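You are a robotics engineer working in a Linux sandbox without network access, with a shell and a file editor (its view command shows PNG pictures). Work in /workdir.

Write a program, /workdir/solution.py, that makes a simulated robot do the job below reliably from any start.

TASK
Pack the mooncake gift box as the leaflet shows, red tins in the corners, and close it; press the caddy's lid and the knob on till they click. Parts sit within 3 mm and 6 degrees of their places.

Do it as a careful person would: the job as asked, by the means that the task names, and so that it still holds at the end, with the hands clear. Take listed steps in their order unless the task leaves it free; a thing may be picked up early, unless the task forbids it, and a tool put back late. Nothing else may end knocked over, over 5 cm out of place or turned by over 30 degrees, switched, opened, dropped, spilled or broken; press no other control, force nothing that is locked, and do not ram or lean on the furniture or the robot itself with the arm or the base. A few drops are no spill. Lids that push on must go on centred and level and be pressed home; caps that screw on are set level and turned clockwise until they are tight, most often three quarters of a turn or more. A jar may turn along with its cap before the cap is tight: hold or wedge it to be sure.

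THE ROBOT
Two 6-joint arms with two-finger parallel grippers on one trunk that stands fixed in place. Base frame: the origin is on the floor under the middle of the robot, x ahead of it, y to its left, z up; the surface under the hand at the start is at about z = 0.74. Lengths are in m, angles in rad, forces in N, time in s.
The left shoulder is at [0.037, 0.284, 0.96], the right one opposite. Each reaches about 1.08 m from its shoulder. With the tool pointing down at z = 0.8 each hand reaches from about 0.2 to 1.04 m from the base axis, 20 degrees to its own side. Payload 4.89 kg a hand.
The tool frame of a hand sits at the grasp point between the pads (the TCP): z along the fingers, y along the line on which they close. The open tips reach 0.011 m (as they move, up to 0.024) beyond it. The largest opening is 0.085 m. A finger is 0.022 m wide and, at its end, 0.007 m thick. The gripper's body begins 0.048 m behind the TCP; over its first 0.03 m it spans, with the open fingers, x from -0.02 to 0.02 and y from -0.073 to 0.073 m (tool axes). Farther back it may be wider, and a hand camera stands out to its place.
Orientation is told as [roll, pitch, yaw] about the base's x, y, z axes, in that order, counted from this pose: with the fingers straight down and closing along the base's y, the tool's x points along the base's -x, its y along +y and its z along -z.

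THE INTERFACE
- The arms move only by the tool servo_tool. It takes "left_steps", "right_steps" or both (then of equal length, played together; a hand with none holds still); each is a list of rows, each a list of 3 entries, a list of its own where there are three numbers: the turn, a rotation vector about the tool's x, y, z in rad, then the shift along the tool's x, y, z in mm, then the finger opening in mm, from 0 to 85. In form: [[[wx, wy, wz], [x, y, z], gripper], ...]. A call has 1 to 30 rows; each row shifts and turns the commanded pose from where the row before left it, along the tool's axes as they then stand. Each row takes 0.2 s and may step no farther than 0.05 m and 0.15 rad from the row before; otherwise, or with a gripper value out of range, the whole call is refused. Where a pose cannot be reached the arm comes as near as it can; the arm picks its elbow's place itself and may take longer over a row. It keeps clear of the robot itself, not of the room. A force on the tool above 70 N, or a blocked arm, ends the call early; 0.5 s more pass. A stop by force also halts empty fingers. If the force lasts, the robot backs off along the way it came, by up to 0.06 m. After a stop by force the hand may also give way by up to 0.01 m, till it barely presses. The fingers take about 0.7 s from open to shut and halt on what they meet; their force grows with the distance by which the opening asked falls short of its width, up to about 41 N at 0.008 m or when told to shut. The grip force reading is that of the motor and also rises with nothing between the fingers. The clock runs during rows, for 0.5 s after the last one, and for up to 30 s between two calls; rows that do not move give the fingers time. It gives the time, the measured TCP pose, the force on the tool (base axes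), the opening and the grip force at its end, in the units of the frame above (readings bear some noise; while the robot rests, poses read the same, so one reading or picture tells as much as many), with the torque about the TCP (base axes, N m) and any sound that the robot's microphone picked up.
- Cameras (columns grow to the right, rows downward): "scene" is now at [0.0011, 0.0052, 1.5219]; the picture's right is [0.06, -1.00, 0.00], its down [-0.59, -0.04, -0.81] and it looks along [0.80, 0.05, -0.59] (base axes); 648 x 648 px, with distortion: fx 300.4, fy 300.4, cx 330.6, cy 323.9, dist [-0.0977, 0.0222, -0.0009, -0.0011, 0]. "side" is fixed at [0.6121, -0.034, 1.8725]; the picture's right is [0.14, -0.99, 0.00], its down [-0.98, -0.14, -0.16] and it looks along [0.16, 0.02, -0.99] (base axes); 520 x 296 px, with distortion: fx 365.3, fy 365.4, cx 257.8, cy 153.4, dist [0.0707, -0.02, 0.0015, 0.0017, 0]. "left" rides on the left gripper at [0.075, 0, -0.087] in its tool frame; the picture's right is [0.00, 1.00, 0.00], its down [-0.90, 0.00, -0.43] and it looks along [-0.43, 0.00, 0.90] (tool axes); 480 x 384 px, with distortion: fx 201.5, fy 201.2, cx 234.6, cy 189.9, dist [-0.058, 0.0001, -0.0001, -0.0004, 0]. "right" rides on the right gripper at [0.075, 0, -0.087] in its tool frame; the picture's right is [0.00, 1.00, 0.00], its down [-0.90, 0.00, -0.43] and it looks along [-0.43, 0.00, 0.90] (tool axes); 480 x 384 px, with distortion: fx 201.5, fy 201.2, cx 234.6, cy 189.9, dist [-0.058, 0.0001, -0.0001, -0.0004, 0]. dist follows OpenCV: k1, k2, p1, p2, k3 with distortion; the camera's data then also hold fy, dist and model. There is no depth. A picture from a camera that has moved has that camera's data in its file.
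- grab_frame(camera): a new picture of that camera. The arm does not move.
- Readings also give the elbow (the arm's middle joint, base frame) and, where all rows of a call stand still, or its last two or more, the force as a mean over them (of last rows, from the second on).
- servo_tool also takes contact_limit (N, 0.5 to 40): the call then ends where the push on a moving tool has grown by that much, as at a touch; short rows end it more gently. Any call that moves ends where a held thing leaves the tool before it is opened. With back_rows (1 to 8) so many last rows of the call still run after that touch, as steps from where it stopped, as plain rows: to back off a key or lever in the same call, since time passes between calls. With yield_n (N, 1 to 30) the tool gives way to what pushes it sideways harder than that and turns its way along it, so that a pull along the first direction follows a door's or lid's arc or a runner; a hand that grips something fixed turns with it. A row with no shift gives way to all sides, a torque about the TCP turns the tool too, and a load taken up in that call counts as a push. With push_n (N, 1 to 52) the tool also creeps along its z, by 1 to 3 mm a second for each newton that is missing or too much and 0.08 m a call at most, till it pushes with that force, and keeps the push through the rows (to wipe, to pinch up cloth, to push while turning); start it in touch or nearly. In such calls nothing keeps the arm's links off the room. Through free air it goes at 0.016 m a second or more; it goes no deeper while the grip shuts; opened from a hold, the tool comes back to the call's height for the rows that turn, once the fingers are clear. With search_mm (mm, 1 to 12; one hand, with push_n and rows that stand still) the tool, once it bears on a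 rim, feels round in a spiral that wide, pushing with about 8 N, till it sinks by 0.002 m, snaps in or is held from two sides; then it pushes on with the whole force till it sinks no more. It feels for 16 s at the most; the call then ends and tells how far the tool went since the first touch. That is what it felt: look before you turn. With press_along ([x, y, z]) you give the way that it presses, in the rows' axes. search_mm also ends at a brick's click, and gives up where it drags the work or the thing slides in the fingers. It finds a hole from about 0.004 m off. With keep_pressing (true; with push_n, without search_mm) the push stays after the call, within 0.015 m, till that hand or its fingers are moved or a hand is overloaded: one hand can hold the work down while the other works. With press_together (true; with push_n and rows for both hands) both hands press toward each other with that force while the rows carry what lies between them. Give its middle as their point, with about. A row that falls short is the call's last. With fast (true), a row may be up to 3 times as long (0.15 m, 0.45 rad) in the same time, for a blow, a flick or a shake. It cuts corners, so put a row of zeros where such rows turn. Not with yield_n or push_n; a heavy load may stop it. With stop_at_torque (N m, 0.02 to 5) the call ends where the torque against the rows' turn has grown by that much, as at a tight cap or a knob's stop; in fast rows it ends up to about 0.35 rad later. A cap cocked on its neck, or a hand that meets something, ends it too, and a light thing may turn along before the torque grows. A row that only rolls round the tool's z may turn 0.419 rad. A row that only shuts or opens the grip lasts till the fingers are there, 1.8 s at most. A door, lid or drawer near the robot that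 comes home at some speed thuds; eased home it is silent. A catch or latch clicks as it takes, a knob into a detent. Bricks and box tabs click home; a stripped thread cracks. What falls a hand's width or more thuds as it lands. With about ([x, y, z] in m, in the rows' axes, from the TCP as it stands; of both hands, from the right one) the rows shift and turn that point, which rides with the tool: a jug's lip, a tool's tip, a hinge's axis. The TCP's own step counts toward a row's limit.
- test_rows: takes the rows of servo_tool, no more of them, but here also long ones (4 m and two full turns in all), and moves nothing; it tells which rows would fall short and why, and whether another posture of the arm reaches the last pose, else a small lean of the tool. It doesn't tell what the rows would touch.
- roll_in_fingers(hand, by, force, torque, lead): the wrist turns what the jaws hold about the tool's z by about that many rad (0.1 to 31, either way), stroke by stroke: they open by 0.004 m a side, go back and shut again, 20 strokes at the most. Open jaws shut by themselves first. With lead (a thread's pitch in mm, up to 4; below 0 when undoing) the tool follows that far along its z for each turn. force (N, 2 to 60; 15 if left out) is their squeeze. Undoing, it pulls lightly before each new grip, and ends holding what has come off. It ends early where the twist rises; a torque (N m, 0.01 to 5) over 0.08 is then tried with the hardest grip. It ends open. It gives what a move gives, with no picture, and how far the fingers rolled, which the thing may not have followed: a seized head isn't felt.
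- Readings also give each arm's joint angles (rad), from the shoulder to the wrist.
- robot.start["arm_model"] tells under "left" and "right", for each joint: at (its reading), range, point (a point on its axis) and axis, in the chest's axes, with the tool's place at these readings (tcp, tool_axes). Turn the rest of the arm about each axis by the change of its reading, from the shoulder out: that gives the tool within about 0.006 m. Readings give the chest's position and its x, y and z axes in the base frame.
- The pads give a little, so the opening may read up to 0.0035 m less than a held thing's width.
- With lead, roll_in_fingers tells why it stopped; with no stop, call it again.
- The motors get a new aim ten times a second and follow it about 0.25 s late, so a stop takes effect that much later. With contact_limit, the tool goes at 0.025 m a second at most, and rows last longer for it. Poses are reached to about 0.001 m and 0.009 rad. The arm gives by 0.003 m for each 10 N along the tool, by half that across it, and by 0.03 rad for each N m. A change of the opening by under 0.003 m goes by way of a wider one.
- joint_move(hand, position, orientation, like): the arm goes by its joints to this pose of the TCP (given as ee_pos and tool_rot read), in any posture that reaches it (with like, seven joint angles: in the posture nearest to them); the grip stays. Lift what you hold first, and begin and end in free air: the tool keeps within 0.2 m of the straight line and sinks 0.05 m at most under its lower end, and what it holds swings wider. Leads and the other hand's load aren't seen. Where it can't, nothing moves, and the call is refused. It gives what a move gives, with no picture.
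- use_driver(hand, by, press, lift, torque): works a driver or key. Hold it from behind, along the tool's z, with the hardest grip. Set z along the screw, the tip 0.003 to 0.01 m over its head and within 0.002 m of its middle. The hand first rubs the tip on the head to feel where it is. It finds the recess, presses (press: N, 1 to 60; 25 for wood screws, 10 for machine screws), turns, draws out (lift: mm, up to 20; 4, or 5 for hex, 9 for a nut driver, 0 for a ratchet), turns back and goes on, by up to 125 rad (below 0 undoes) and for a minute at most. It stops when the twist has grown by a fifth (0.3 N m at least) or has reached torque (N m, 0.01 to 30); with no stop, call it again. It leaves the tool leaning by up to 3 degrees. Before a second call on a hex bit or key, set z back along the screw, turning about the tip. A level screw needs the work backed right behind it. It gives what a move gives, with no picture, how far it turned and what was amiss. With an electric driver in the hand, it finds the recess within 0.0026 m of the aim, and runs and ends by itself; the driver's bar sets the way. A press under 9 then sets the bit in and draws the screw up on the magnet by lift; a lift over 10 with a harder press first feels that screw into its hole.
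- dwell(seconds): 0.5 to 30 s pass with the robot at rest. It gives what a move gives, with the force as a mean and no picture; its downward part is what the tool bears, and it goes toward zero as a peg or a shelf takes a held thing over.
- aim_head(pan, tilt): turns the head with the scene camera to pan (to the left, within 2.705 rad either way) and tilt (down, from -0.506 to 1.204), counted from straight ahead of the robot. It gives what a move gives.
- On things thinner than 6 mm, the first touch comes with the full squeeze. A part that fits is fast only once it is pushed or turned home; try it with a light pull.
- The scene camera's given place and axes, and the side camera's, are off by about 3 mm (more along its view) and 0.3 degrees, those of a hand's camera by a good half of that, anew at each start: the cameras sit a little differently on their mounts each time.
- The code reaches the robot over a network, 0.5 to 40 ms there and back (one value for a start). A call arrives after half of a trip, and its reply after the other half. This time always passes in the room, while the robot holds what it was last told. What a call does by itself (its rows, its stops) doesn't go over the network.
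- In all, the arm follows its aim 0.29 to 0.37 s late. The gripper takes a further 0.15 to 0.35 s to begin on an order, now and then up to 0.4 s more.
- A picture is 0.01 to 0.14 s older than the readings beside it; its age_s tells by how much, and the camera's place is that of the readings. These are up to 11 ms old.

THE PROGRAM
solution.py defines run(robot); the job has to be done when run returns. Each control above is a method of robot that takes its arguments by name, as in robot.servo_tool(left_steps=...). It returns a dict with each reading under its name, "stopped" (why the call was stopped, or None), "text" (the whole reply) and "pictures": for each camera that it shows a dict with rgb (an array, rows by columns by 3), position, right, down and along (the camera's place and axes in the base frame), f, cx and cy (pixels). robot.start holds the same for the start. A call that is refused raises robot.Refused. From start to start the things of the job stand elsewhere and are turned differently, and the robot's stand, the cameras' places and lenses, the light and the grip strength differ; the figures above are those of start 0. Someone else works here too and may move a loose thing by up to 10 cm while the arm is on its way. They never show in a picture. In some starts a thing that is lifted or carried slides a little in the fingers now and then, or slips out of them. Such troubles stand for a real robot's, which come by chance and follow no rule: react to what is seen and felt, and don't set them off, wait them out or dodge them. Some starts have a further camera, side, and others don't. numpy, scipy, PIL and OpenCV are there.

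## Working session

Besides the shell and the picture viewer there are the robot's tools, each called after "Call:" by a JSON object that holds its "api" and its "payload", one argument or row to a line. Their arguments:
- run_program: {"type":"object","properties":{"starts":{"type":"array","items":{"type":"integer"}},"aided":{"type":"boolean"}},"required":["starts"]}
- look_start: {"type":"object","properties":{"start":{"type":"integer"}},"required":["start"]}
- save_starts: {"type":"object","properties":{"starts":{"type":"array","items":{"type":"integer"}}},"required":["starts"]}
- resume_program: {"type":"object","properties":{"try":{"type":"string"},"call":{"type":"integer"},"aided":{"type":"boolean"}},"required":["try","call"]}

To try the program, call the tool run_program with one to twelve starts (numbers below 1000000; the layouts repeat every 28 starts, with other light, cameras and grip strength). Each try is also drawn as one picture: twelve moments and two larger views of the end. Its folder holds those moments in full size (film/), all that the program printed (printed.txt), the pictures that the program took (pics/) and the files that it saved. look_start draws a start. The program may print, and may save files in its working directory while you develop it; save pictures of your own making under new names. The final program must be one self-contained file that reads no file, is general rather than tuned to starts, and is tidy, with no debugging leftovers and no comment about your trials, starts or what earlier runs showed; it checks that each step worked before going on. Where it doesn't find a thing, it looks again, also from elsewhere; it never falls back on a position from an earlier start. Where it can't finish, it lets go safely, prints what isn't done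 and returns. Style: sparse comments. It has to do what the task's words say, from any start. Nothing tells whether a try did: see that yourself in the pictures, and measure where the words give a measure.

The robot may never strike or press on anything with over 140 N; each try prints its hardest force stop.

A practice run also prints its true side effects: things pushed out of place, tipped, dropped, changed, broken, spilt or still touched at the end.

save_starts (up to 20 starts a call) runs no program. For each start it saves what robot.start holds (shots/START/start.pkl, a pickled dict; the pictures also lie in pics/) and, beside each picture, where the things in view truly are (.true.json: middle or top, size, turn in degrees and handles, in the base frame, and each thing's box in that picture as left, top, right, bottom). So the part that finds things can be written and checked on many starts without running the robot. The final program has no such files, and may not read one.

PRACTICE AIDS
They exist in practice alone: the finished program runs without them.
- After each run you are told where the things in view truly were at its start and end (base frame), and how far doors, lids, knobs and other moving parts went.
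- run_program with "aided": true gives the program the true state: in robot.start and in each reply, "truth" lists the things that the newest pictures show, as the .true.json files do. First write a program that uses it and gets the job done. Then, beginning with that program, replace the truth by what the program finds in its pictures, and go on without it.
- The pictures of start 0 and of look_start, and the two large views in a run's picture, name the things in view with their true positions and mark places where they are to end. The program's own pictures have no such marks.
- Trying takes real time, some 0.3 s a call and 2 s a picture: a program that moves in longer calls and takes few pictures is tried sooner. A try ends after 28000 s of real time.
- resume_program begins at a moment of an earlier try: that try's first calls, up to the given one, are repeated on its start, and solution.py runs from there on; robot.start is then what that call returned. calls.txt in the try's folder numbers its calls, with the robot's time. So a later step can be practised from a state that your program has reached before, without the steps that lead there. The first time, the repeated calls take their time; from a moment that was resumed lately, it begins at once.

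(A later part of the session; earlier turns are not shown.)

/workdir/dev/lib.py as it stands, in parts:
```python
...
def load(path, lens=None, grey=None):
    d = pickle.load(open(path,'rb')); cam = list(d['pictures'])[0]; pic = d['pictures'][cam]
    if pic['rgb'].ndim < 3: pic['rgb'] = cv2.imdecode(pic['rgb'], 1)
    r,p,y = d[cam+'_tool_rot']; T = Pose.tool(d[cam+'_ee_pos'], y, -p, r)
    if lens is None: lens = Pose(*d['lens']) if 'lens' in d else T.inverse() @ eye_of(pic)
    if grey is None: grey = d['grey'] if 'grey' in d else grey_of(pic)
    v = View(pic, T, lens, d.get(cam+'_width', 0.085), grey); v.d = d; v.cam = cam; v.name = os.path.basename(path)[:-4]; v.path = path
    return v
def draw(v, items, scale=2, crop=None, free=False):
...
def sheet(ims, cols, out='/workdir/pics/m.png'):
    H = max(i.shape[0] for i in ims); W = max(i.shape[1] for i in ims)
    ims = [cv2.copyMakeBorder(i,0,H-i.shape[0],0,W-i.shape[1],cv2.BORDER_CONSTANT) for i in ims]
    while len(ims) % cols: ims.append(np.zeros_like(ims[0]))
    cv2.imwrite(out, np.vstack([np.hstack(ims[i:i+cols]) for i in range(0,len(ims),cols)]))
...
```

```bash
cd /workdir; for s in 2 4; do echo "=== $s"; cat runs/011_start$s/log.txt | cut -c1-200; done
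```

```text
=== 2
   0.0 STEP calibrate []
  26.2 survey to v008 [('lid', 0.87, 0.4), ('box', 0.88, 0.09), ('red', 0.96, -0.35), ('red', 0.7, 0.03), ('red', 0.78, -0.34), ('red', 0.78, -0.45), ('blue', 0.91, -0.11), ('blue', 0.86, -0.27), ('bl
  72.7 STEP calibrate []
  99.9 STEP insert_divider []
 109.2    order [np.float64(0.688), np.float64(0.653), np.float64(0.726), np.float64(0.761)] [[0.4300000071525574, 0.41999998688697815], [0.3400000035762787, 0.30000001192092896], [0.05000000074505806
 109.2  pick card left tilt -0.0 cost 0.76 grip [-57.0, 0.0, 40.0]
 117.6    see v022 card [689.6, -175.5] d [1.2, -0.3] dyaw 0.6 
 122.7    feel 4 asked -70.4 went [-0.8, 0.2, -70.7] False F [0.3, 0.6, -0.6] T [0.01, 0.01, 0.03]
 125.3    grip -6.0 -> 2.6 32.8
 128.2    inhand v023 card d [0.3, 1.0, -0.0] rot [0.0, 0.0, 14.0] sup 1.00 seen 0.21 w 2.6
 131.4    inhand v024 card d [-0.1, -0.4, 0.0] rot [-0.0, 0.0, -4.4] sup 1.00 seen 0.21 w 2.6
 131.4    see v024 box [885.0, 89.8] d [0.3, 0.6] dyaw 7.0 
 136.0    feel 5 asked -40.0 went [0.4, 0.3, -7.6] True F [0.8, -1.3, 0.4] T [-0.02, 0.0, -0.05]
 136.0    lower left 28.0 off [0.2, 1.0] rot [-0.0, -2.0, 1.7]
 139.6    inhand v025 card d [0.0, -0.2, -0.0] rot [0.0, 0.0, -2.0] sup 1.00 seen 0.21 w 2.6
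 145.3    feel 5 asked -40.0 went [-0.2, 0.4, -25.1] True F [-1.1, 0.2, 0.3] T [-0.04, 0.03, 0.03]
 145.3    lower left 11.1 off [0.1, -0.1] rot [-3.1, -9.0, -0.4]
 149.4    inhand v026 card d [1.5, -0.6, 0.0] rot [0.0, -0.0, -7.0] sup 1.00 seen 0.18 w 2.6
 156.5    feel 5 asked -40.0 went [-0.8, 0.1, -2.8] True F [0.5, -0.2, 0.8] T [-0.02, -0.02, 0.0]
 156.5    lower left 33.3 off [-1.1, 0.2] rot [2.0, 5.0, 1.6]
 160.2    inhand v027 card d [-0.0, 0.6, -0.0] rot [-0.0, 0.0, 7.1] sup 1.00 seen 0.18 w 2.6
 167.4    feel 5 asked -40.0 went [0.4, 0.5, -4.1] True F [0.2, -0.3, 0.5] T [-0.03, 0.01, 0.01]
 167.4    lower left 31.8 off [0.4, 0.4] rot [3.0, -2.0, -0.3]
 171.1    inhand v028 card d [-0.2, -1.4, 0.0] rot [-0.0, -0.1, -15.5] sup 1.00 seen 0.18 w 2.6
 178.2    feel 5 asked -40.0 went [-0.3, -0.2, -3.8] True F [0.2, 0.0, -0.2] T [0.04, 0.02, -0.01]
 178.2    lower left 32.7 off [-1.1, 1.3] rot [2.9, -0.0, 3.2]
 181.9    inhand v029 card d [0.0, 1.3, 0.0] rot [0.0, 0.0, 14.6] sup 1.00 seen 0.18 w 2.6
 181.9 PRINT Trying again: the divider doesn't go in.
 193.6    feel 4 asked -54.0 went [-0.7, 0.0, -46.3] True F [-0.4, 1.1, 0.1] T [-0.03, 0.0, -0.01]
 193.6    lower left 3.5 off [0.0, -1.0] rot [-4.1, -4.0, -3.2]
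 195.4    grip 18.0 -> 17.9 0.0
 205.1    order [np.float64(0.689), np.float64(0.653), np.float64(0.726), np.float64(0.762)] [[0.46000000834465027, 0.41999998688697815], [0.3400000035762787, 0.3700000047683716], [0.05999999865889549
 205.1  pick card left tilt -0.0 cost 0.75 grip [-57.0, 0.0, 40.0]
 213.3    see v031 card [690.8, -182.2] d [1.9, -6.6] dyaw -2.2 
 213.3 PRINT Trying again: no room for the fingers at the divider.
 221.8    order [np.float64(0.689), np.float64(0.653), np.float64(0.761), np.float64(0.726)] [[0.38999998569488525, 0.49000000953674316], [0.33000001311302185, 0.4099999964237213], [0.0299999993294477
 221.8  pick card left tilt -0.0 cost 0.71 grip [-57.0, 0.0, 40.0]
 230.1    see v033 card [690.3, -175.5] d [1.3, 0.2] dyaw 2.5 
 235.0    feel 4 asked -68.7 went [0.4, 0.4, -68.4] False F [0.5, -0.9, 0.0] T [-0.03, -0.01, 0.0]
 240.5    grip -6.0 -> 2.3 32.6
 243.3    inhand v034 card d [0.3, 2.0, -0.0] rot [0.2, -0.0, 27.9] sup 1.00 seen 0.18 w 2.3
 246.6    inhand v035 card d [-0.4, -0.2, 0.0] rot [-0.0, -0.0, -2.5] sup 1.00 seen 0.19 w 2.3
 246.6    see v035 box [885.4, 89.6] d [0.4, -0.2] dyaw 0.4 
 251.2    feel 5 asked -40.0 went [-1.4, 0.4, -7.6] True F [-1.1, 0.4, 1.4] T [-0.07, -0.18, -0.01]
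 251.2    lower left 28.9 off [-1.1, -0.2] rot [2.1, -5.1, -3.7]
 254.8    inhand v036 card d [0.4, -1.9, -0.0] rot [-0.1, -0.0, -21.8] sup 1.00 seen 0.18 w 2.3
 259.6    feel 5 asked -40.0 went [-0.8, 0.0, -30.0] True F [-0.6, 0.0, 1.5] T [-0.04, -0.21, -0.03]
 259.6    lower left 5.7 off [0.2, -0.4] rot [-4.0, -17.0, 1.4]
 263.9    inhand v037 card d [2.0, 0.5, 0.0] rot [-0.0, -0.0, 5.9] sup 1.00 seen 0.18 w 2.3
 272.9    feel 5 asked -40.0 went [-0.9, -0.4, -30.5] True F [1.0, -0.4, 1.6] T [-0.1, -0.19, -0.01]
 272.9    lower left 5.4 off [0.2, -0.8] rot [-4.1, -12.0, -0.6]
 277.1    inhand v038 card d [0.1, -0.7, -0.0] rot [-0.0, -0.0, -8.5] sup 1.00 seen 0.18 w 2.3
 286.1    feel 5 asked -40.0 went [-0.7, 0.1, -29.3] True F [-1.0, 0.1, 0.7] T [-0.03, -0.11, -0.04]
 286.1    lower left 6.4 off [-0.4, -0.0] rot [-2.0, -12.1, -0.1]
 290.4    inhand v039 card d [0.2, 0.2, -0.0] rot [0.0, -0.0, 2.2] sup 1.00 seen 0.18 w 2.3
 298.0    feel 5 asked -40.0 went [0.4, 0.0, -31.0] True F [-1.0, 0.5, 2.8] T [-0.05, -0.13, -0.03]
 298.0    lower left 5.5 off [1.3, 0.4] rot [2.0, -14.1, 3.1]
 302.2    inhand v040 card d [-0.1, -0.0, 0.0] rot [-0.0, 0.0, -0.4] sup 1.00 seen 0.18 w 2.3
 302.2 PRINT Trying again: the divider doesn't go in.
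 312.9    feel 4 asked -54.0 went [-0.8, 0.8, -50.0] True F [0.7, -0.6, 0.8] T [-0.05, 0.01, 0.0]
 312.9    lower left -0.0 off [-1.3, -1.1] rot [-1.9, 1.9, -2.1]
 314.1    grip 18.0 -> 18.2 0.0
 323.8    order [np.float64(0.688), np.float64(0.652), np.float64(0.725), np.float64(0.761)] [[0.44999998807907104, 0.41999998688697815], [0.3499999940395355, 0.3799999952316284], [-0.0799999982118606
 323.8  pick card left tilt -0.0 cost 0.73 grip [-57.0, 0.0, 40.0]
 332.0    see v042 card [689.8, -175.1] d [1.5, -0.3] dyaw -1.0 
 336.9    feel 4 asked -68.0 went [-0.9, -0.1, -69.5] False F [-0.4, 0.5, -0.4] T [0.01, 0.0, -0.03]
 341.2    grip -6.0 -> 2.4 32.8
 344.0    inhand v043 card d [-0.0, 0.5, 0.0] rot [-0.0, 0.0, 9.4] sup 1.00 seen 0.21 w 2.4
 347.3    inhand v044 card d [0.1, -0.1, 0.0] rot [0.0, 0.0, -1.5] sup 1.00 seen 0.21 w 2.4
 347.3    see v044 box [879.4, 91.0] d [-0.1, -0.0] dyaw 0.1 
 356.6    feel 5 asked -40.0 went [-0.9, 0.7, -36.4] True F [-0.8, 0.5, 0.2] T [0.0, 0.02, -0.03]
 356.6    lower left 0.1 off [-0.9, 0.1] rot [4.0, -1.0, 1.4]
 358.0    grip 18.0 -> 18.2 0.1
 361.1    see v045 box [878.9, 91.3] d [-0.5, 0.2] dyaw 0.2 
 361.1 STEP insert_divider []
 368.7    order [np.float64(0.653), np.float64(0.726), np.float64(0.762)] [[0.3499999940395355, 0.33000001311302185], [-0.09000000357627869, -0.0], [-0.009999999776482582, -0.09000000357627869]]
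 368.7  pick card left tilt -0.0 cost 0.74 grip [-57.0, 0.0, 40.0]
 376.8    see v047 card [655.0, -185.2] d [2.0, -7.1] dyaw 2.5 
 376.8 PRINT Trying again: no room for the fingers at the divider.
 385.1    order [np.float64(0.653), np.float64(0.726), np.float64(0.762)] [[0.3100000023841858, 0.3400000035762787], [-0.05999999865889549, -0.05000000074505806], [-0.019999999552965164, -0.1400000005
 385.1  pick card left tilt -0.0 cost 0.64 grip [-57.0, 0.0, 40.0]
 393.4    see v049 card [654.5, -178.1] d [1.4, 0.0] dyaw 2.7 
 398.2    feel 4 asked -69.7 went [0.0, -1.1, -68.2] False F [0.0, 0.4, 0.4] T [0.02, 0.03, 0.04]
 401.1    grip -6.0 -> 2.7 33.1
 403.9    inhand v050 card d [0.3, 1.1, 0.0] rot [-0.0, -0.1, 10.8] sup 1.00 seen 0.21 w 2.7
 407.1    inhand v051 card d [-0.2, 0.0, 0.0] rot [0.0, -0.0, 1.3] sup 1.00 seen 0.21 w 2.7
 407.1    see v051 box [879.2, 91.5] d [0.2, 0.2] dyaw 0.0 
 413.1    feel 5 asked -40.0 went [-1.4, 1.3, -5.7] True F [-0.1, -0.5, 0.3] T [0.01, 0.05, 0.04]
 413.1    lower left 30.1 off [-1.9, 0.4] rot [-0.0, -0.1, 3.6]
 416.7    inhand v052 card d [0.1, -0.6, -0.0] rot [-0.0, 0.0, -6.7] sup 1.00 seen 0.21 w 2.7
 423.0    feel 5 asked -40.0 went [1.7, 0.5, -30.6] True F [-1.2, -1.4, 1.6] T [-0.06, -0.16, -0.09]
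 423.0    lower left 5.1 off [1.9, 0.5] rot [-3.1, -17.1, -6.2]
 427.3    inhand v053 card d [1.9, -0.6, -0.0] rot [-0.0, -0.0, -7.3] sup 1.00 seen 0.18 w 2.7
 434.2    feel 5 asked -40.0 went [-0.4, 0.9, -2.0] True F [-0.6, -0.1, 1.2] T [0.01, 0.02, 0.02]
 434.2    lower left 34.1 off [-0.7, -0.2] rot [-1.1, 3.9, 3.6]
 437.9    inhand v054 card d [0.2, 0.3, 0.0] rot [-0.0, -0.0, 3.3] sup 1.00 seen 0.18 w 2.7
 447.0    feel 5 asked -40.0 went [0.8, 0.2, -31.4] True F [-0.7, 0.5, 2.2] T [-0.09, -0.21, -0.01]
 447.0    lower left 5.1 off [0.1, -0.0] rot [-5.1, -12.1, -3.2]
 451.3    inhand v055 card d [-0.1, -0.9, -0.0] rot [-0.0, 0.0, -10.2] sup 1.00 seen 0.18 w 2.7
 458.9    feel 5 asked -40.0 went [0.5, -0.9, -30.7] True F [0.1, 0.3, 1.8] T [-0.07, -0.2, 0.02]
 458.9    lower left 4.9 off [1.5, -0.2] rot [-0.9, -15.1, 5.6]
 463.1    inhand v056 card d [0.0, 0.3, 0.0] rot [-0.0, -0.0, 2.8] sup 1.00 seen 0.18 w 2.7
 463.1 PRINT Trying again: the divider doesn't go in.
 473.7    feel 4 asked -54.0 went [0.8, 0.7, -48.1] True F [0.3, -0.1, 0.6] T [-0.02, -0.03, 0.03]
 473.7    lower left 2.2 off [-1.1, 0.6] rot [1.9, 1.9, 0.9]
 474.9    grip 18.0 -> 18.2 0.1
 484.4    order [np.float64(0.654), np.float64(0.763), np.float64(0.726)] [None, [-0.029999999329447746, -0.0], [-0.0, -0.03999999910593033]]
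 484.4  pick card left tilt -0.0 cost 0.75 grip [-57.0, 0.0, 40.0]
 492.7    see v058 card [654.5, -178.1] d [0.0, 0.0] dyaw 0.0 LOST
 492.7    GONE v058 card [654.5, -178.1]
 492.7 PRINT Trying again: the divider has moved.
 519.0 survey to v066 [('lid', 0.87, 0.4), ('box', 0.87, 0.09), ('red', 0.96, -0.35), ('red', 0.7, 0.03), ('red', 0.78, -0.34), ('red', 0.78, -0.45), ('blue', 0.91, -0.11), ('blue', 0.86, -0.27), ('bl
 528.3    order [np.float64(1.094), np.float64(0.761), np.float64(0.728)] [None, [-0.019999999552965164, 0.009999999776482582], [-0.03999999910593033]]
 528.3 PRINT Trying again: can't reach the divider and its place with one arm.
 532.0 PRINT Not done: insert divider 2, insert divider 3, insert divider 4, pack red tin 1, pack red tin 2, pack red tin 3, pack red tin 4, pack blue tin 1, pack blue tin 2, pack blue tin 3, pack blu
=== 4
   0.0 STEP calibrate []
  27.4 survey to v008 [('lid', 0.92, 0.2), ('box', 0.91, -0.06), ('red', 0.89, -0.23), ('red', 0.97, -0.34), ('red', 0.84, -0.3), ('red', 1.03, -0.53), ('blue', 0.93, -0.49), ('blue', 1.09, -0.38), ('
  73.8 STEP calibrate []
 101.7 STEP insert_divider []
 111.0    order [np.float64(0.687), np.float64(0.651), np.float64(0.724), np.float64(0.76)] [[0.5199999809265137, 0.47999998927116394], [0.38999998569488525, 0.4399999976158142], [-0.01999999955296516
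 111.0  pick card right tilt -0.0 cost 0.69 grip [-57.0, 0.0, 40.0]
 113.3    see v022 card [687.7, -270.3] d [0.6, -0.4] dyaw -3.8 
 118.4    feel 4 asked -69.3 went [1.1, 0.1, -71.0] False F [-0.1, 0.9, -0.3] T [-0.02, 0.02, -0.02]
 121.4    grip -6.0 -> 2.4 21.0
 124.5    inhand v023 card d [0.0, -0.5, 0.0] rot [-0.0, 0.0, -5.3] sup 1.00 seen 0.18 w 2.4
 128.6    inhand v024 card d [-0.1, -0.9, 0.0] rot [0.0, -0.0, -11.7] sup 1.00 seen 0.18 w 2.4
 128.6    see v024 box [910.9, -49.5] d [0.3, 0.3] dyaw -0.4 
 133.7    feel 5 asked -40.0 went [0.3, 0.2, -8.7] True F [0.5, -0.5, 0.4] T [-0.04, 0.02, 0.02]
 133.7    lower left 27.5 off [0.6, 0.8] rot [3.0, 0.0, 0.3]
 137.9    inhand v025 card d [0.3, 0.0, 0.0] rot [-0.0, -0.0, 0.4] sup 1.00 seen 0.18 w 2.4
 142.9    feel 5 asked -40.0 went [0.7, 0.5, -30.9] True F [0.1, -0.5, 0.8] T [0.02, -0.01, -0.05]
 142.9    lower left 4.8 off [1.2, 0.5] rot [3.1, -12.0, -2.3]
 147.4    inhand v026 card d [1.7, 0.3, -0.0] rot [0.0, -0.0, 4.1] sup 1.00 seen 0.17 w 2.4
 154.0    feel 5 asked -40.0 went [0.5, 0.1, -31.5] True F [0.2, 0.5, 1.2] T [0.01, 0.03, -0.01]
 154.0    lower left 4.7 off [1.1, -0.2] rot [-4.9, -9.1, -1.3]
 158.6    inhand v027 card d [0.0, -0.4, 0.0] rot [-0.0, 0.0, -4.8] sup 1.00 seen 0.17 w 2.4
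 163.6    feel 5 asked -40.0 went [-0.4, -0.6, -31.1] True F [-1.1, 0.4, 1.5] T [0.03, -0.18, 0.06]
 163.6    lower left 5.0 off [-0.1, -0.4] rot [0.1, -9.0, 3.0]
 168.2    inhand v028 card d [-0.0, -0.1, 0.0] rot [-0.0, 0.0, -0.6] sup 1.00 seen 0.17 w 2.4
 174.8    feel 5 asked -40.0 went [1.1, 0.2, -31.5] True F [1.3, -0.3, 0.4] T [0.01, 0.03, 0.02]
 174.8    lower left 4.9 off [1.4, 0.5] rot [-0.8, -11.1, 2.4]
 179.3    inhand v029 card d [0.1, 0.0, -0.0] rot [0.0, 0.0, 0.1] sup 1.00 seen 0.17 w 2.4
 179.3 PRINT Trying again: the divider doesn't go in.
 192.7    feel 4 asked -54.0 went [0.1, 0.7, -50.3] True F [-0.6, -1.2, 0.0] T [0.05, 0.0, -0.03]
 192.7    lower left -0.3 off [-1.1, -0.1] rot [-0.0, 2.0, 1.3]
 194.0    grip 18.0 -> 18.0 0.1
 197.4    order [np.float64(0.651), np.float64(0.687), np.float64(0.76), np.float64(0.724)] [[0.3499999940395355, 0.44999998807907104], [0.36000001430511475, 0.4399999976158142], [0.07999999821186066,
 197.4  pick card right tilt -0.0 cost 0.81 grip [-57.0, 0.0, 40.0]
 199.7    see v031 card [651.9, -271.7] d [0.7, -0.2] dyaw 1.8 
 204.7    feel 4 asked -69.4 went [-0.1, -0.8, -69.8] False F [1.0, -0.3, 0.1] T [0.02, 0.01, -0.02]
 207.8    grip -6.0 -> 2.3 21.1
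 210.8    inhand v032 card d [0.2, -0.5, 0.0] rot [0.0, 0.0, -8.1] sup 1.00 seen 0.18 w 2.3
 214.9    inhand v033 card d [0.0, 1.3, -0.0] rot [0.0, -0.0, 14.8] sup 1.00 seen 0.21 w 2.3
 214.9    see v033 box [905.5, -50.6] d [0.2, -0.0] dyaw 1.5 
 221.8    feel 5 asked -40.0 went [-0.3, -0.1, -35.5] True F [-0.2, 1.0, 0.5] T [-0.01, 0.02, 0.03]
 221.8    lower left 0.1 off [-0.6, 0.0] rot [-1.0, -0.0, -3.1]
 223.1    grip 18.0 -> 18.0 0.1
 226.1    see v034 box [905.2, -50.8] d [-0.3, -0.1] dyaw -5.7 
 226.1 STEP insert_divider []
 230.3    order [np.float64(0.689), np.float64(0.761), np.float64(0.724)] [[0.41999998688697815], [0.019999999552965164, 0.05999999865889549], [0.0, 0.009999999776482582]]
 230.3  pick card right tilt -0.0 cost 0.84 grip [-57.0, 0.0, 40.0]
 232.7    see v036 card [688.3, -270.2] d [-0.8, 0.1] dyaw -3.2 
 237.7    feel 4 asked -68.3 went [-0.1, 0.2, -68.7] False F [0.4, -0.7, -0.6] T [0.03, -0.01, 0.03]
 239.1    grip -6.0 -> 2.3 21.0
 242.1    inhand v037 card d [0.1, -0.1, -0.0] rot [-0.0, -0.0, -0.6] sup 1.00 seen 0.18 w 2.3
 246.3    inhand v038 card d [-0.1, -0.4, 0.0] rot [-0.0, -0.0, -5.0] sup 1.00 seen 0.18 w 2.3
 246.3    see v038 box [905.6, -50.7] d [0.4, 0.1] dyaw 2.3 
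 253.2    feel 5 asked -40.0 went [-0.7, 0.1, -35.6] True F [0.2, -0.3, 1.1] T [-0.02, 0.02, -0.02]
 253.2    lower left 0.2 off [-1.2, 0.3] rot [-4.0, 0.9, 3.8]
 255.2    grip 18.0 -> 18.0 0.0
 258.2    see v039 box [904.9, -50.6] d [-0.6, 0.1] dyaw 7.0 
 258.2 STEP insert_divider []
 258.2  pick card left tilt 0.5 cost 1.15 grip [-63.7, 0.0, 42.3]
 267.6    see v040 card [723.5, -267.9] d [-1.2, 0.6] dyaw -6.1 
 272.6    feel 4 asked -69.4 went [0.6, 1.1, -69.1] False F [1.1, 0.0, -0.7] T [0.0, 0.01, 0.0]
 275.5    grip -6.0 -> 2.1 21.2
 278.5    inhand v041 card d [0.1, -1.7, 0.0] rot [-0.0, -0.0, -16.0] sup 1.00 seen 0.19 w 2.1
 281.7    inhand v042 card d [0.0, 0.0, 0.0] rot [-0.0, -0.0, -0.0] sup 0.00 seen 0.00 w 2.1
 281.7    see v042 box [904.7, -50.7] d [-0.2, -0.2] dyaw 0.2 
 286.5    feel 5 asked -40.0 went [0.1, -0.1, -8.8] True F [0.3, -0.5, -0.9] T [-0.03, -0.01, -0.04]
 286.5    lower left 27.3 off [0.7, -0.1] rot [6.2, -2.9, -1.5]
 290.7    inhand v043 card d [-2.3, -2.5, 0.0] rot [-0.0, 0.1, -28.8] sup 0.62 seen 0.18 w 2.1
 298.7    feel 5 asked -40.0 went [0.1, -0.1, -9.4] True F [-0.2, -0.9, -0.3] T [-0.02, -0.01, -0.02]
 298.7    lower left 26.6 off [0.3, 0.3] rot [-1.4, -7.0, -1.6]
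 302.8    inhand v044 card d [-1.9, -0.1, -0.0] rot [0.0, -0.0, -2.4] sup 0.54 seen 0.18 w 2.1
 311.0    feel 5 asked -40.0 went [0.6, 1.1, -12.1] True F [0.0, 0.7, 2.0] T [-0.14, -0.03, 0.0]
 311.0    lower left 23.6 off [-0.4, 1.1] rot [4.7, -6.7, -1.3]
 315.1    inhand v045 card d [-2.5, -23.9, 0.1] rot [-0.0, 1.2, -266.1] sup 0.00 seen 0.00 w 2.1
 323.4    feel 5 asked -40.0 went [-0.7, -0.1, -14.1] True F [-0.2, 0.6, 0.5] T [-0.01, -0.02, -0.05]
 323.4    lower left 22.0 off [-1.2, 0.0] rot [2.6, -0.8, -0.2]
 327.6    inhand v046 card d [-1.7, -0.3, 0.0] rot [-0.0, -0.0, -3.4] sup 0.00 seen 0.00 w 2.1
 332.3    feel 5 asked -40.0 went [0.4, 0.3, -5.5] True F [0.5, -0.9, 1.1] T [0.04, -0.02, -0.01]
 332.3    lower left 30.4 off [-0.5, 0.6] rot [2.6, -0.8, -0.2]
 336.2    inhand v047 card d [-1.7, -0.5, 0.0] rot [-0.0, -0.0, -6.2] sup 0.00 seen 0.00 w 2.1
 336.2 PRINT Trying again: the divider doesn't go in.
 344.9    feel 4 asked -54.0 went [-0.4, 0.1, -42.9] True F [0.4, -0.3, -0.3] T [-0.05, -0.02, 0.01]
 344.9    lower left 7.1 off [0.5, -0.6] rot [-1.5, -5.0, 1.2]
 346.4    grip 18.0 -> 17.9 0.1
 347.7  pick card left tilt 0.5 cost 1.13 grip [-63.7, 0.0, 42.3]
 350.0    see v048 card [729.5, -312.4] d [6.0, -44.4] dyaw 49.8 
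 350.0 PRINT Trying again: the divider has moved.
 350.0  pick card right tilt 0.6 cost 1.21 grip [-65.1, 0.0, 42.0]
 359.4    see v049 card [729.5, -312.4] d [0.0, 0.0] dyaw 0.0 LOST
 359.4    GONE v049 card [729.5, -312.4]
 359.4    NEW v049 card [724.7, -246.5] 1.67
 359.4 PRINT Trying again: the divider has moved.
 359.4  pick card left tilt 0.5 cost 1.03 grip [-63.7, 0.0, 42.3]
 369.3    see v050 card [728.7, -295.1] d [4.1, -48.5] dyaw -10.0 
 369.3 PRINT Trying again: the divider has moved.
 374.2 PRINT Not done: insert divider 3, insert divider 4, pack red tin 1, pack red tin 2, pack red tin 3, pack red tin 4, pack blue tin 1, pack blue tin 2, pack blue tin 3, pack blue tin 4, close the
```

```bash
cd /workdir; ls runs/010_start5 runs/009* runs/008* | head -120; cat dev/mont.py; cat dev/t2.py
```

```text
runs/008_start3:
box0.pkl
box1.pkl
calls.txt
card0_a.pkl
card0_b.pkl
card0_c.pkl
card0_d.pkl
card1_a.pkl
card1_b.pkl
card1_c.pkl
card1_d.pkl
card2_a.pkl
card2_b.pkl
card2_c.pkl
card2_d.pkl
card3_a.pkl
card3_b.pkl
card3_c.pkl
card3_d.pkl
film
film.png
pics
printed.txt
solution.py

runs/009_start3:
caddy_a.pkl
calls.txt
cap_a.pkl
cap_b.pkl
cap_c.pkl
cap_d.pkl
cap_e.pkl
cap_f.pkl
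film
film.png
knob_a.pkl
knob_b.pkl
knob_c.pkl
knob_d.pkl
knob_e.pkl
lid_a.pkl
pics
printed.txt
solution.py
tin0_a.pkl
tin0_b.pkl
tin0_c.pkl
tin0_d.pkl
tin1_a.pkl
tin1_b.pkl
tin1_c.pkl
tin1_d.pkl

runs/010_start5:
blue_r0.pkl
blue_r1.pkl
blue_r2.pkl
box_l0.pkl
box_l1.pkl
box_l2.pkl
box_l3.pkl
box_l4.pkl
box_l5.pkl
box_l6.pkl
box_r0.pkl
box_r1.pkl
box_r2.pkl
box_r3.pkl
box_r4.pkl
box_r5.pkl
box_r6.pkl
caddy_l0.pkl
caddy_l1.pkl
caddy_l2.pkl
calls.txt
cap_l0.pkl
cap_l1.pkl
cap_l2.pkl
card_r0.pkl
card_r1.pkl
card_r2.pkl
film
film.png
knob_l0.pkl
knob_l1.pkl
knob_l2.pkl
lid_l0.pkl
lid_l1.pkl
lid_l2.pkl
pics
printed.txt
red_r0.pkl
red_r1.pkl
red_r2.pkl
sl0.pkl
sl1.pkl
sl2.pkl
sl3.pkl
solution.py
sr0.pkl
sr1.pkl
sr2.pkl
sr3.pkl
things.pk
import sys, cv2, numpy as np, pickle
def load(p):
    if p.endswith('.pkl'):
        d = pickle.load(open(p,'rb'))
        d = list(d['pictures'].values())[0] if 'pictures' in d else d
        if d['rgb'].ndim < 3: d['rgb'] = cv2.imdecode(d['rgb'], 1)
        return d['rgb'][..., ::-1].copy()
    return cv2.imread(p)
out, scale, cols = sys.argv[1], float(sys.argv[2]), int(sys.argv[3])
ims = []
for p in sys.argv[4:]:
    crop = None
    if ':' in p:
        p, c = p.split(':'); crop = list(map(int, c.split(',')))
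    im = load(p)
    if crop: im = im[crop[1]:crop[3], crop[0]:crop[2]]
    im = cv2.resize(im, None, fx=scale, fy=scale, interpolation=cv2.INTER_CUBIC if scale>1 else cv2.INTER_AREA)
    cv2.putText(im, '/'.join(p.split('/')[-1:]), (4, 14), 0, 0.45, (0,255,255), 1)
    ims.append(im)
H = max(i.shape[0] for i in ims); W = max(i.shape[1] for i in ims)
ims = [cv2.copyMakeBorder(i,0,H-i.shape[0],0,W-i.shape[1],cv2.BORDER_CONSTANT) for i in ims]
while len(ims) % cols: ims.append(np.zeros_like(ims[0]))
cv2.imwrite(out, np.vstack([np.hstack(ims[i:i+cols]) for i in range(0,len(ims),cols)]))

def grasp(p, zmin, yaw, tilt, width):
    g = Pose.tool([0, 0, 0], yaw, tilt)
    x = 0.008 * np.sin(tilt)
    low = g.at([0.011, 0, tip_length(width)])[2]
    pad = g.at([x, 0, tip_length(width) - 0.003])
    return g.shifted(np.array([p[0] - pad[0], p[1] - pad[1], zmin - low]))

def look(L, kind, p, yaw, tilt, name, width=0.05, yaw0=0, ways=SLIDE):
    g = grasp(p, 0.85, yaw, tilt, width)
    L.go(Pose.tool([*L.pose.p[:2], 0.89], *L.pose.angles), g, rest=3)
    v = keep(L, name)
    f = fit([v], OUTLINES[kind], Pose.flat([*p[:2], 0.74], yaw0), ways); print(kind, f.pose.p, f.pose.yaw, f.support, f.seen, 'stretch', L.stretch(g))
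    return f.pose

def take(L, p, zmin, yaw, tilt, width, name, squeeze=0.008):
    g = grasp(p, zmin, yaw, tilt, width)
    L.go(g.shifted(0.02 * Z)); L.settle(g.shifted(0.02 * Z))
    print(L.feel(-0.02 * Z, 4)); L.settle(g); say(L, 'down')
    L.grip(width - squeeze); say(L, 'shut')
    L.go(Pose.tool([*g.p[:2], 0.89], yaw, tilt), stride=0.02); say(L, 'up')
    keep(L, name)

def run(robot):
    L, R = arms3(robot)
    box = Pose.flat([0.8806, 0.1814, 0.74], -0.003)
    for k, (p, cell, tilt, y0, y1) in enumerate([([0.917, -0.029], (1, -1), 0.3, -0.4, -0.4), ([0.857, -0.119], (-1, -1), 0.55, -0.6, -0.785)]):
        L.opening = 0.066
        p = look(L, 'red', p, y0, tilt, 'tin%d_a' % k).p
        take(L, p, 0.772, y0, tilt, 0.05, 'tin%d_b' % k)
        t = grasp(box.at([cell[0] * PITCH, cell[1] * PITCH, 0]), 0.772 + BOX_FLOOR, y1, tilt, 0.05)
        L.go(t.shifted(0.08 * Z), t.shifted(0.04 * Z)); L.settle(t.shifted(0.04 * Z)); say(L, 'over')
        keep(L, 'tin%d_c' % k)
        print(L.feel(-0.044 * Z, 5)); say(L, 'in'); print('  gap', (L.pose.p - t.p) * 1000)
        L.grip(0.058); say(L, 'open')
        L.go(t.shifted(0.07 * Z), stride=0.02)
        keep(L, 'tin%d_d' % k)
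    L.opening = 0.066
    caddy = look(L, 'caddy', [0.814, -0.009], -0.4, 0.2, 'caddy_a').p
    cap = look(L, 'cap', [0.694, 0.287], 0, 0, 'cap_a').p
    take(L, cap, 0.742, 0, 0, 0.05, 'cap_b')
    t = grasp(caddy, 0.742 + 0.030, -0.4, 0, 0.05)
    print('stretch', L.stretch(t))
    L.go(t.shifted(0.08 * Z), t.shifted(0.018 * Z)); L.settle(t.shifted(0.018 * Z)); say(L, 'over')
    keep(L, 'cap_c')
    for lim in (3, 8, 15, 25):
        print(L.feel(-0.02 * Z, lim, 0.002)); say(L, 'on'); print('  gap', (L.pose.p - t.p) * 1000)
        if L.clicked: print(L.reply['text'][-400:]); break
    keep(L, 'cap_d')
    L.go(L.pose.shifted(0.03 * Z), stride=0.005); say(L, 'lift')
    keep(L, 'cap_e')
    print(L.feel(-0.04 * Z, 3)); say(L, 'back')
    L.grip(0.066); L.go(t.shifted(0.08 * Z)); keep(L, 'cap_f')
    L.opening = 0.04
    lid = look(L, 'lid', [0.8854, 0.4858], 0, 0, 'lid_a', 0.02, 2.616, SLIDE_TURN)
    knob = look(L, 'knob', [0.7105, 0.2207], 0, 0, 'knob_a', 0.02).p
    take(L, knob, 0.748, 0, 0, 0.021, 'knob_b')
    t = grasp(lid.p, 0.748 + LID_TOP, 0, 0, 0.021)
    L.go(t.shifted(0.06 * Z), t.shifted(0.016 * Z)); L.settle(t.shifted(0.016 * Z)); say(L, 'over')
    keep(L, 'knob_c')
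    for lim in (3, 8, 15, 25):
        print(L.feel(-0.02 * Z, lim, 0.002)); say(L, 'on'); print('  gap', (L.pose.p - t.p) * 1000)
        if L.clicked: print(L.reply['text'][-400:]); break
    keep(L, 'knob_d')
    L.go(L.pose.shifted(0.03 * Z), stride=0.005); say(L, 'lift')
    keep(L, 'knob_e')
```

```bash
cd /workdir; cat > /tmp/a.py <<'E'
exec(open('dev/lib.py').read())
ims=[]
for f in ['runs/011_start4/v021.pkl','runs/011_start4/v022.pkl','runs/011_start4/v023.pkl','runs/011_start4/v039.pkl']:
    v=load(f); ims.append(draw(v,[],2))
sheet(ims,2)
E
timeout 100 python /tmp/a.py
```

```text
(no output)
```

View /workdir/pics/m.png

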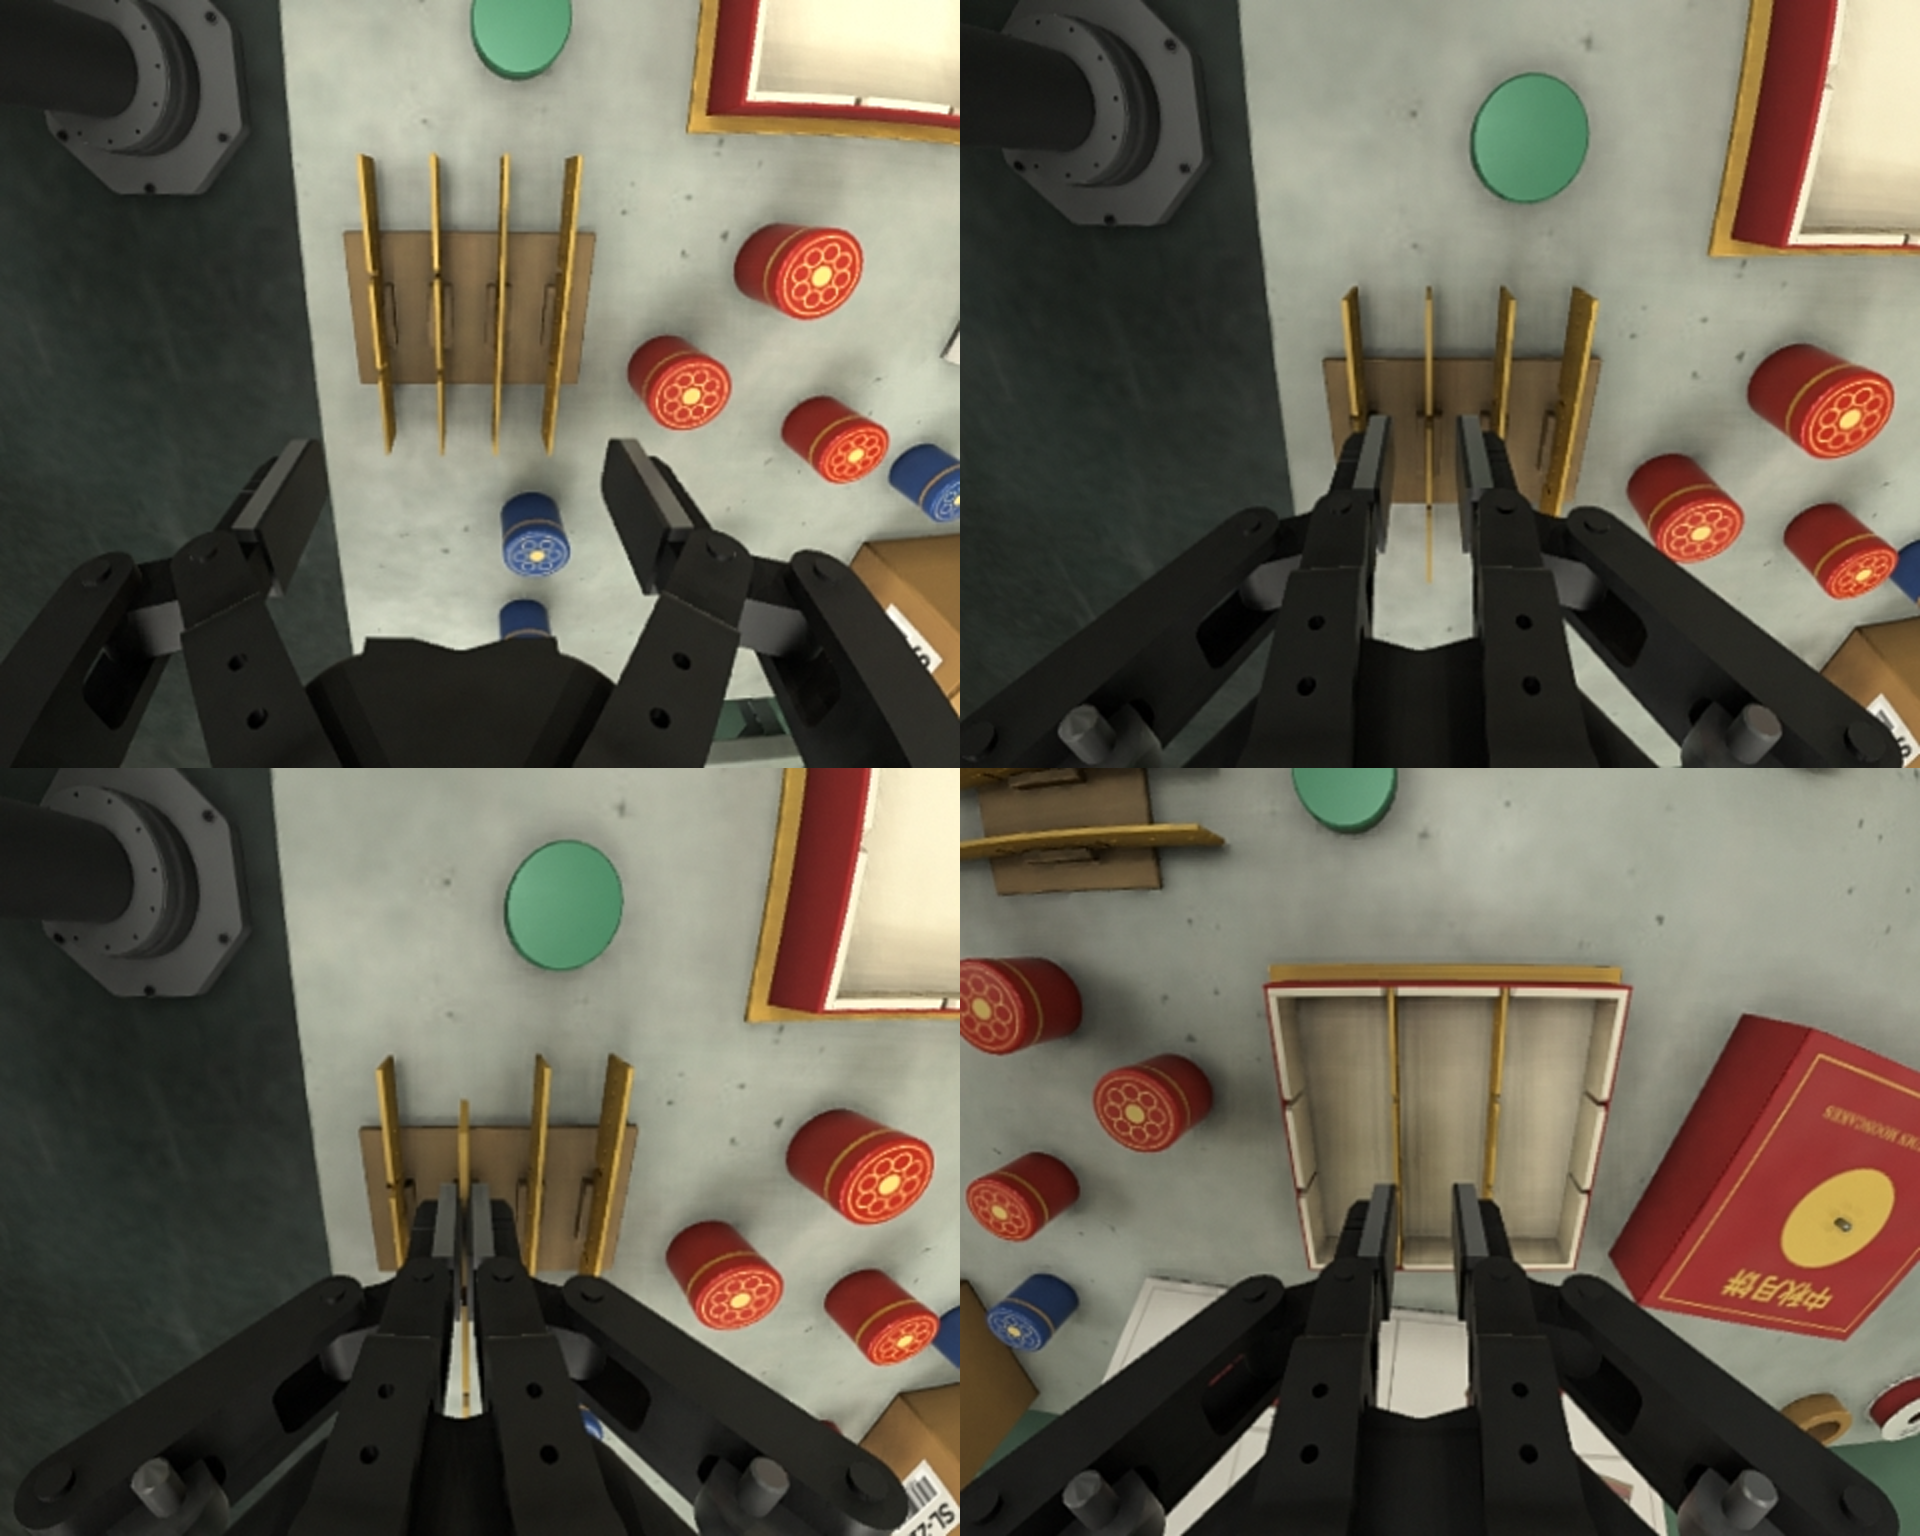

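```bash
cd /workdir; cat > /tmp/a.py <<'E'
exec(open('dev/lib.py').read())
ims=[]
for f in ['runs/010_start5/card_r1.pkl','runs/010_start28/card_r1.pkl','runs/010_start30/card_r1.pkl','runs/010_start34/card_r1.pkl']:
    if not os.path.exists(f): f=f.replace('_r1','_l1')
    v=load(f); ims.append(draw(v,[],3,crop=(80,20,400,260)))
sheet(ims,2)
E
timeout 100 python /tmp/a.py; cat dev/t1.py
```

```text
def run(robot):
    L, R = arms3(robot)
    R.go(Pose.tool([0.5, -0.5, 1.0]))
    L.go(Pose.tool([0.88, 0.18, 0.93]), rest=3)
    v = keep(L, 'box0')
    box = fit([v], box_outline, Pose.flat([0.8806, 0.1815, 0.74], -0.0066), SLIDE_TURN); print(box.pose.p, box.pose.yaw, box.support)
    box = box.pose
    cards = [Pose.flat([0.6529 + 0.036 * k, -0.1478 - 0.0006 * k, 0.745], -1.587) for k in range(4)]
    slots = [box @ Pose.flat([0, s * PITCH / 2, BOX_FLOOR]) for s in (-1, 1)] + [box @ Pose.flat([s * PITCH / 2, 0, BOX_FLOOR], -np.pi / 2) for s in (1, -1)]
    for k in range(4):
        c, s = cards[k], slots[k]
        L.opening = 0.022
        g = Pose.tool(c.p + (0.028 - 0.012 + tip_length(0.002)) * Z, c.yaw)
        L.go(Pose.tool([*L.pose.p[:2], 0.88], L.pose.angles[0]), g.shifted(0.07 * Z), rest=3)
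        L.settle(g.shifted(0.07 * Z))
        v = keep(L, 'card%d_a' % k)
        f = fit([v], OUTLINES['card'], c, SLIDE_TURN); print('card', k, f.pose.p, f.pose.yaw, f.support, f.seen)
        L.go(g.shifted(0.02 * Z)); L.settle(g.shifted(0.02 * Z))
        print(L.feel(-0.02 * Z, 4)); L.settle(g); say(L, 'down')
        L.grip(0); say(L, 'shut')
        held = L.pose.inverse() @ c
        L.go(g.shifted(0.012 * Z), stride=0.004); say(L, 'pull')
        L.go(g.shifted(0.07 * Z), stride=0.02); say(L, 'up')
        keep(L, 'card%d_b' % k)
        t = s @ held.inverse()
        L.go(t.shifted(0.07 * Z), t.shifted(0.04 * Z)); L.settle(t.shifted(0.04 * Z)); say(L, 'over'); print('  goal', t.p, t.angles)
        keep(L, 'card%d_c' % k)
        print(L.feel(-0.044 * Z, 5)); say(L, 'in'); print('  gap', (L.pose.p - t.p) * 1000)
        if k == 0: print(L.reply['text'])
        L.grip(0.022); say(L, 'open')
        L.go(t.shifted(0.07 * Z), stride=0.02)
        keep(L, 'card%d_d' % k)
    L.opening = WIDE
    L.go(Pose.tool([0.88, 0.18, 0.93]), rest=3)
    keep(L, 'box1')
```

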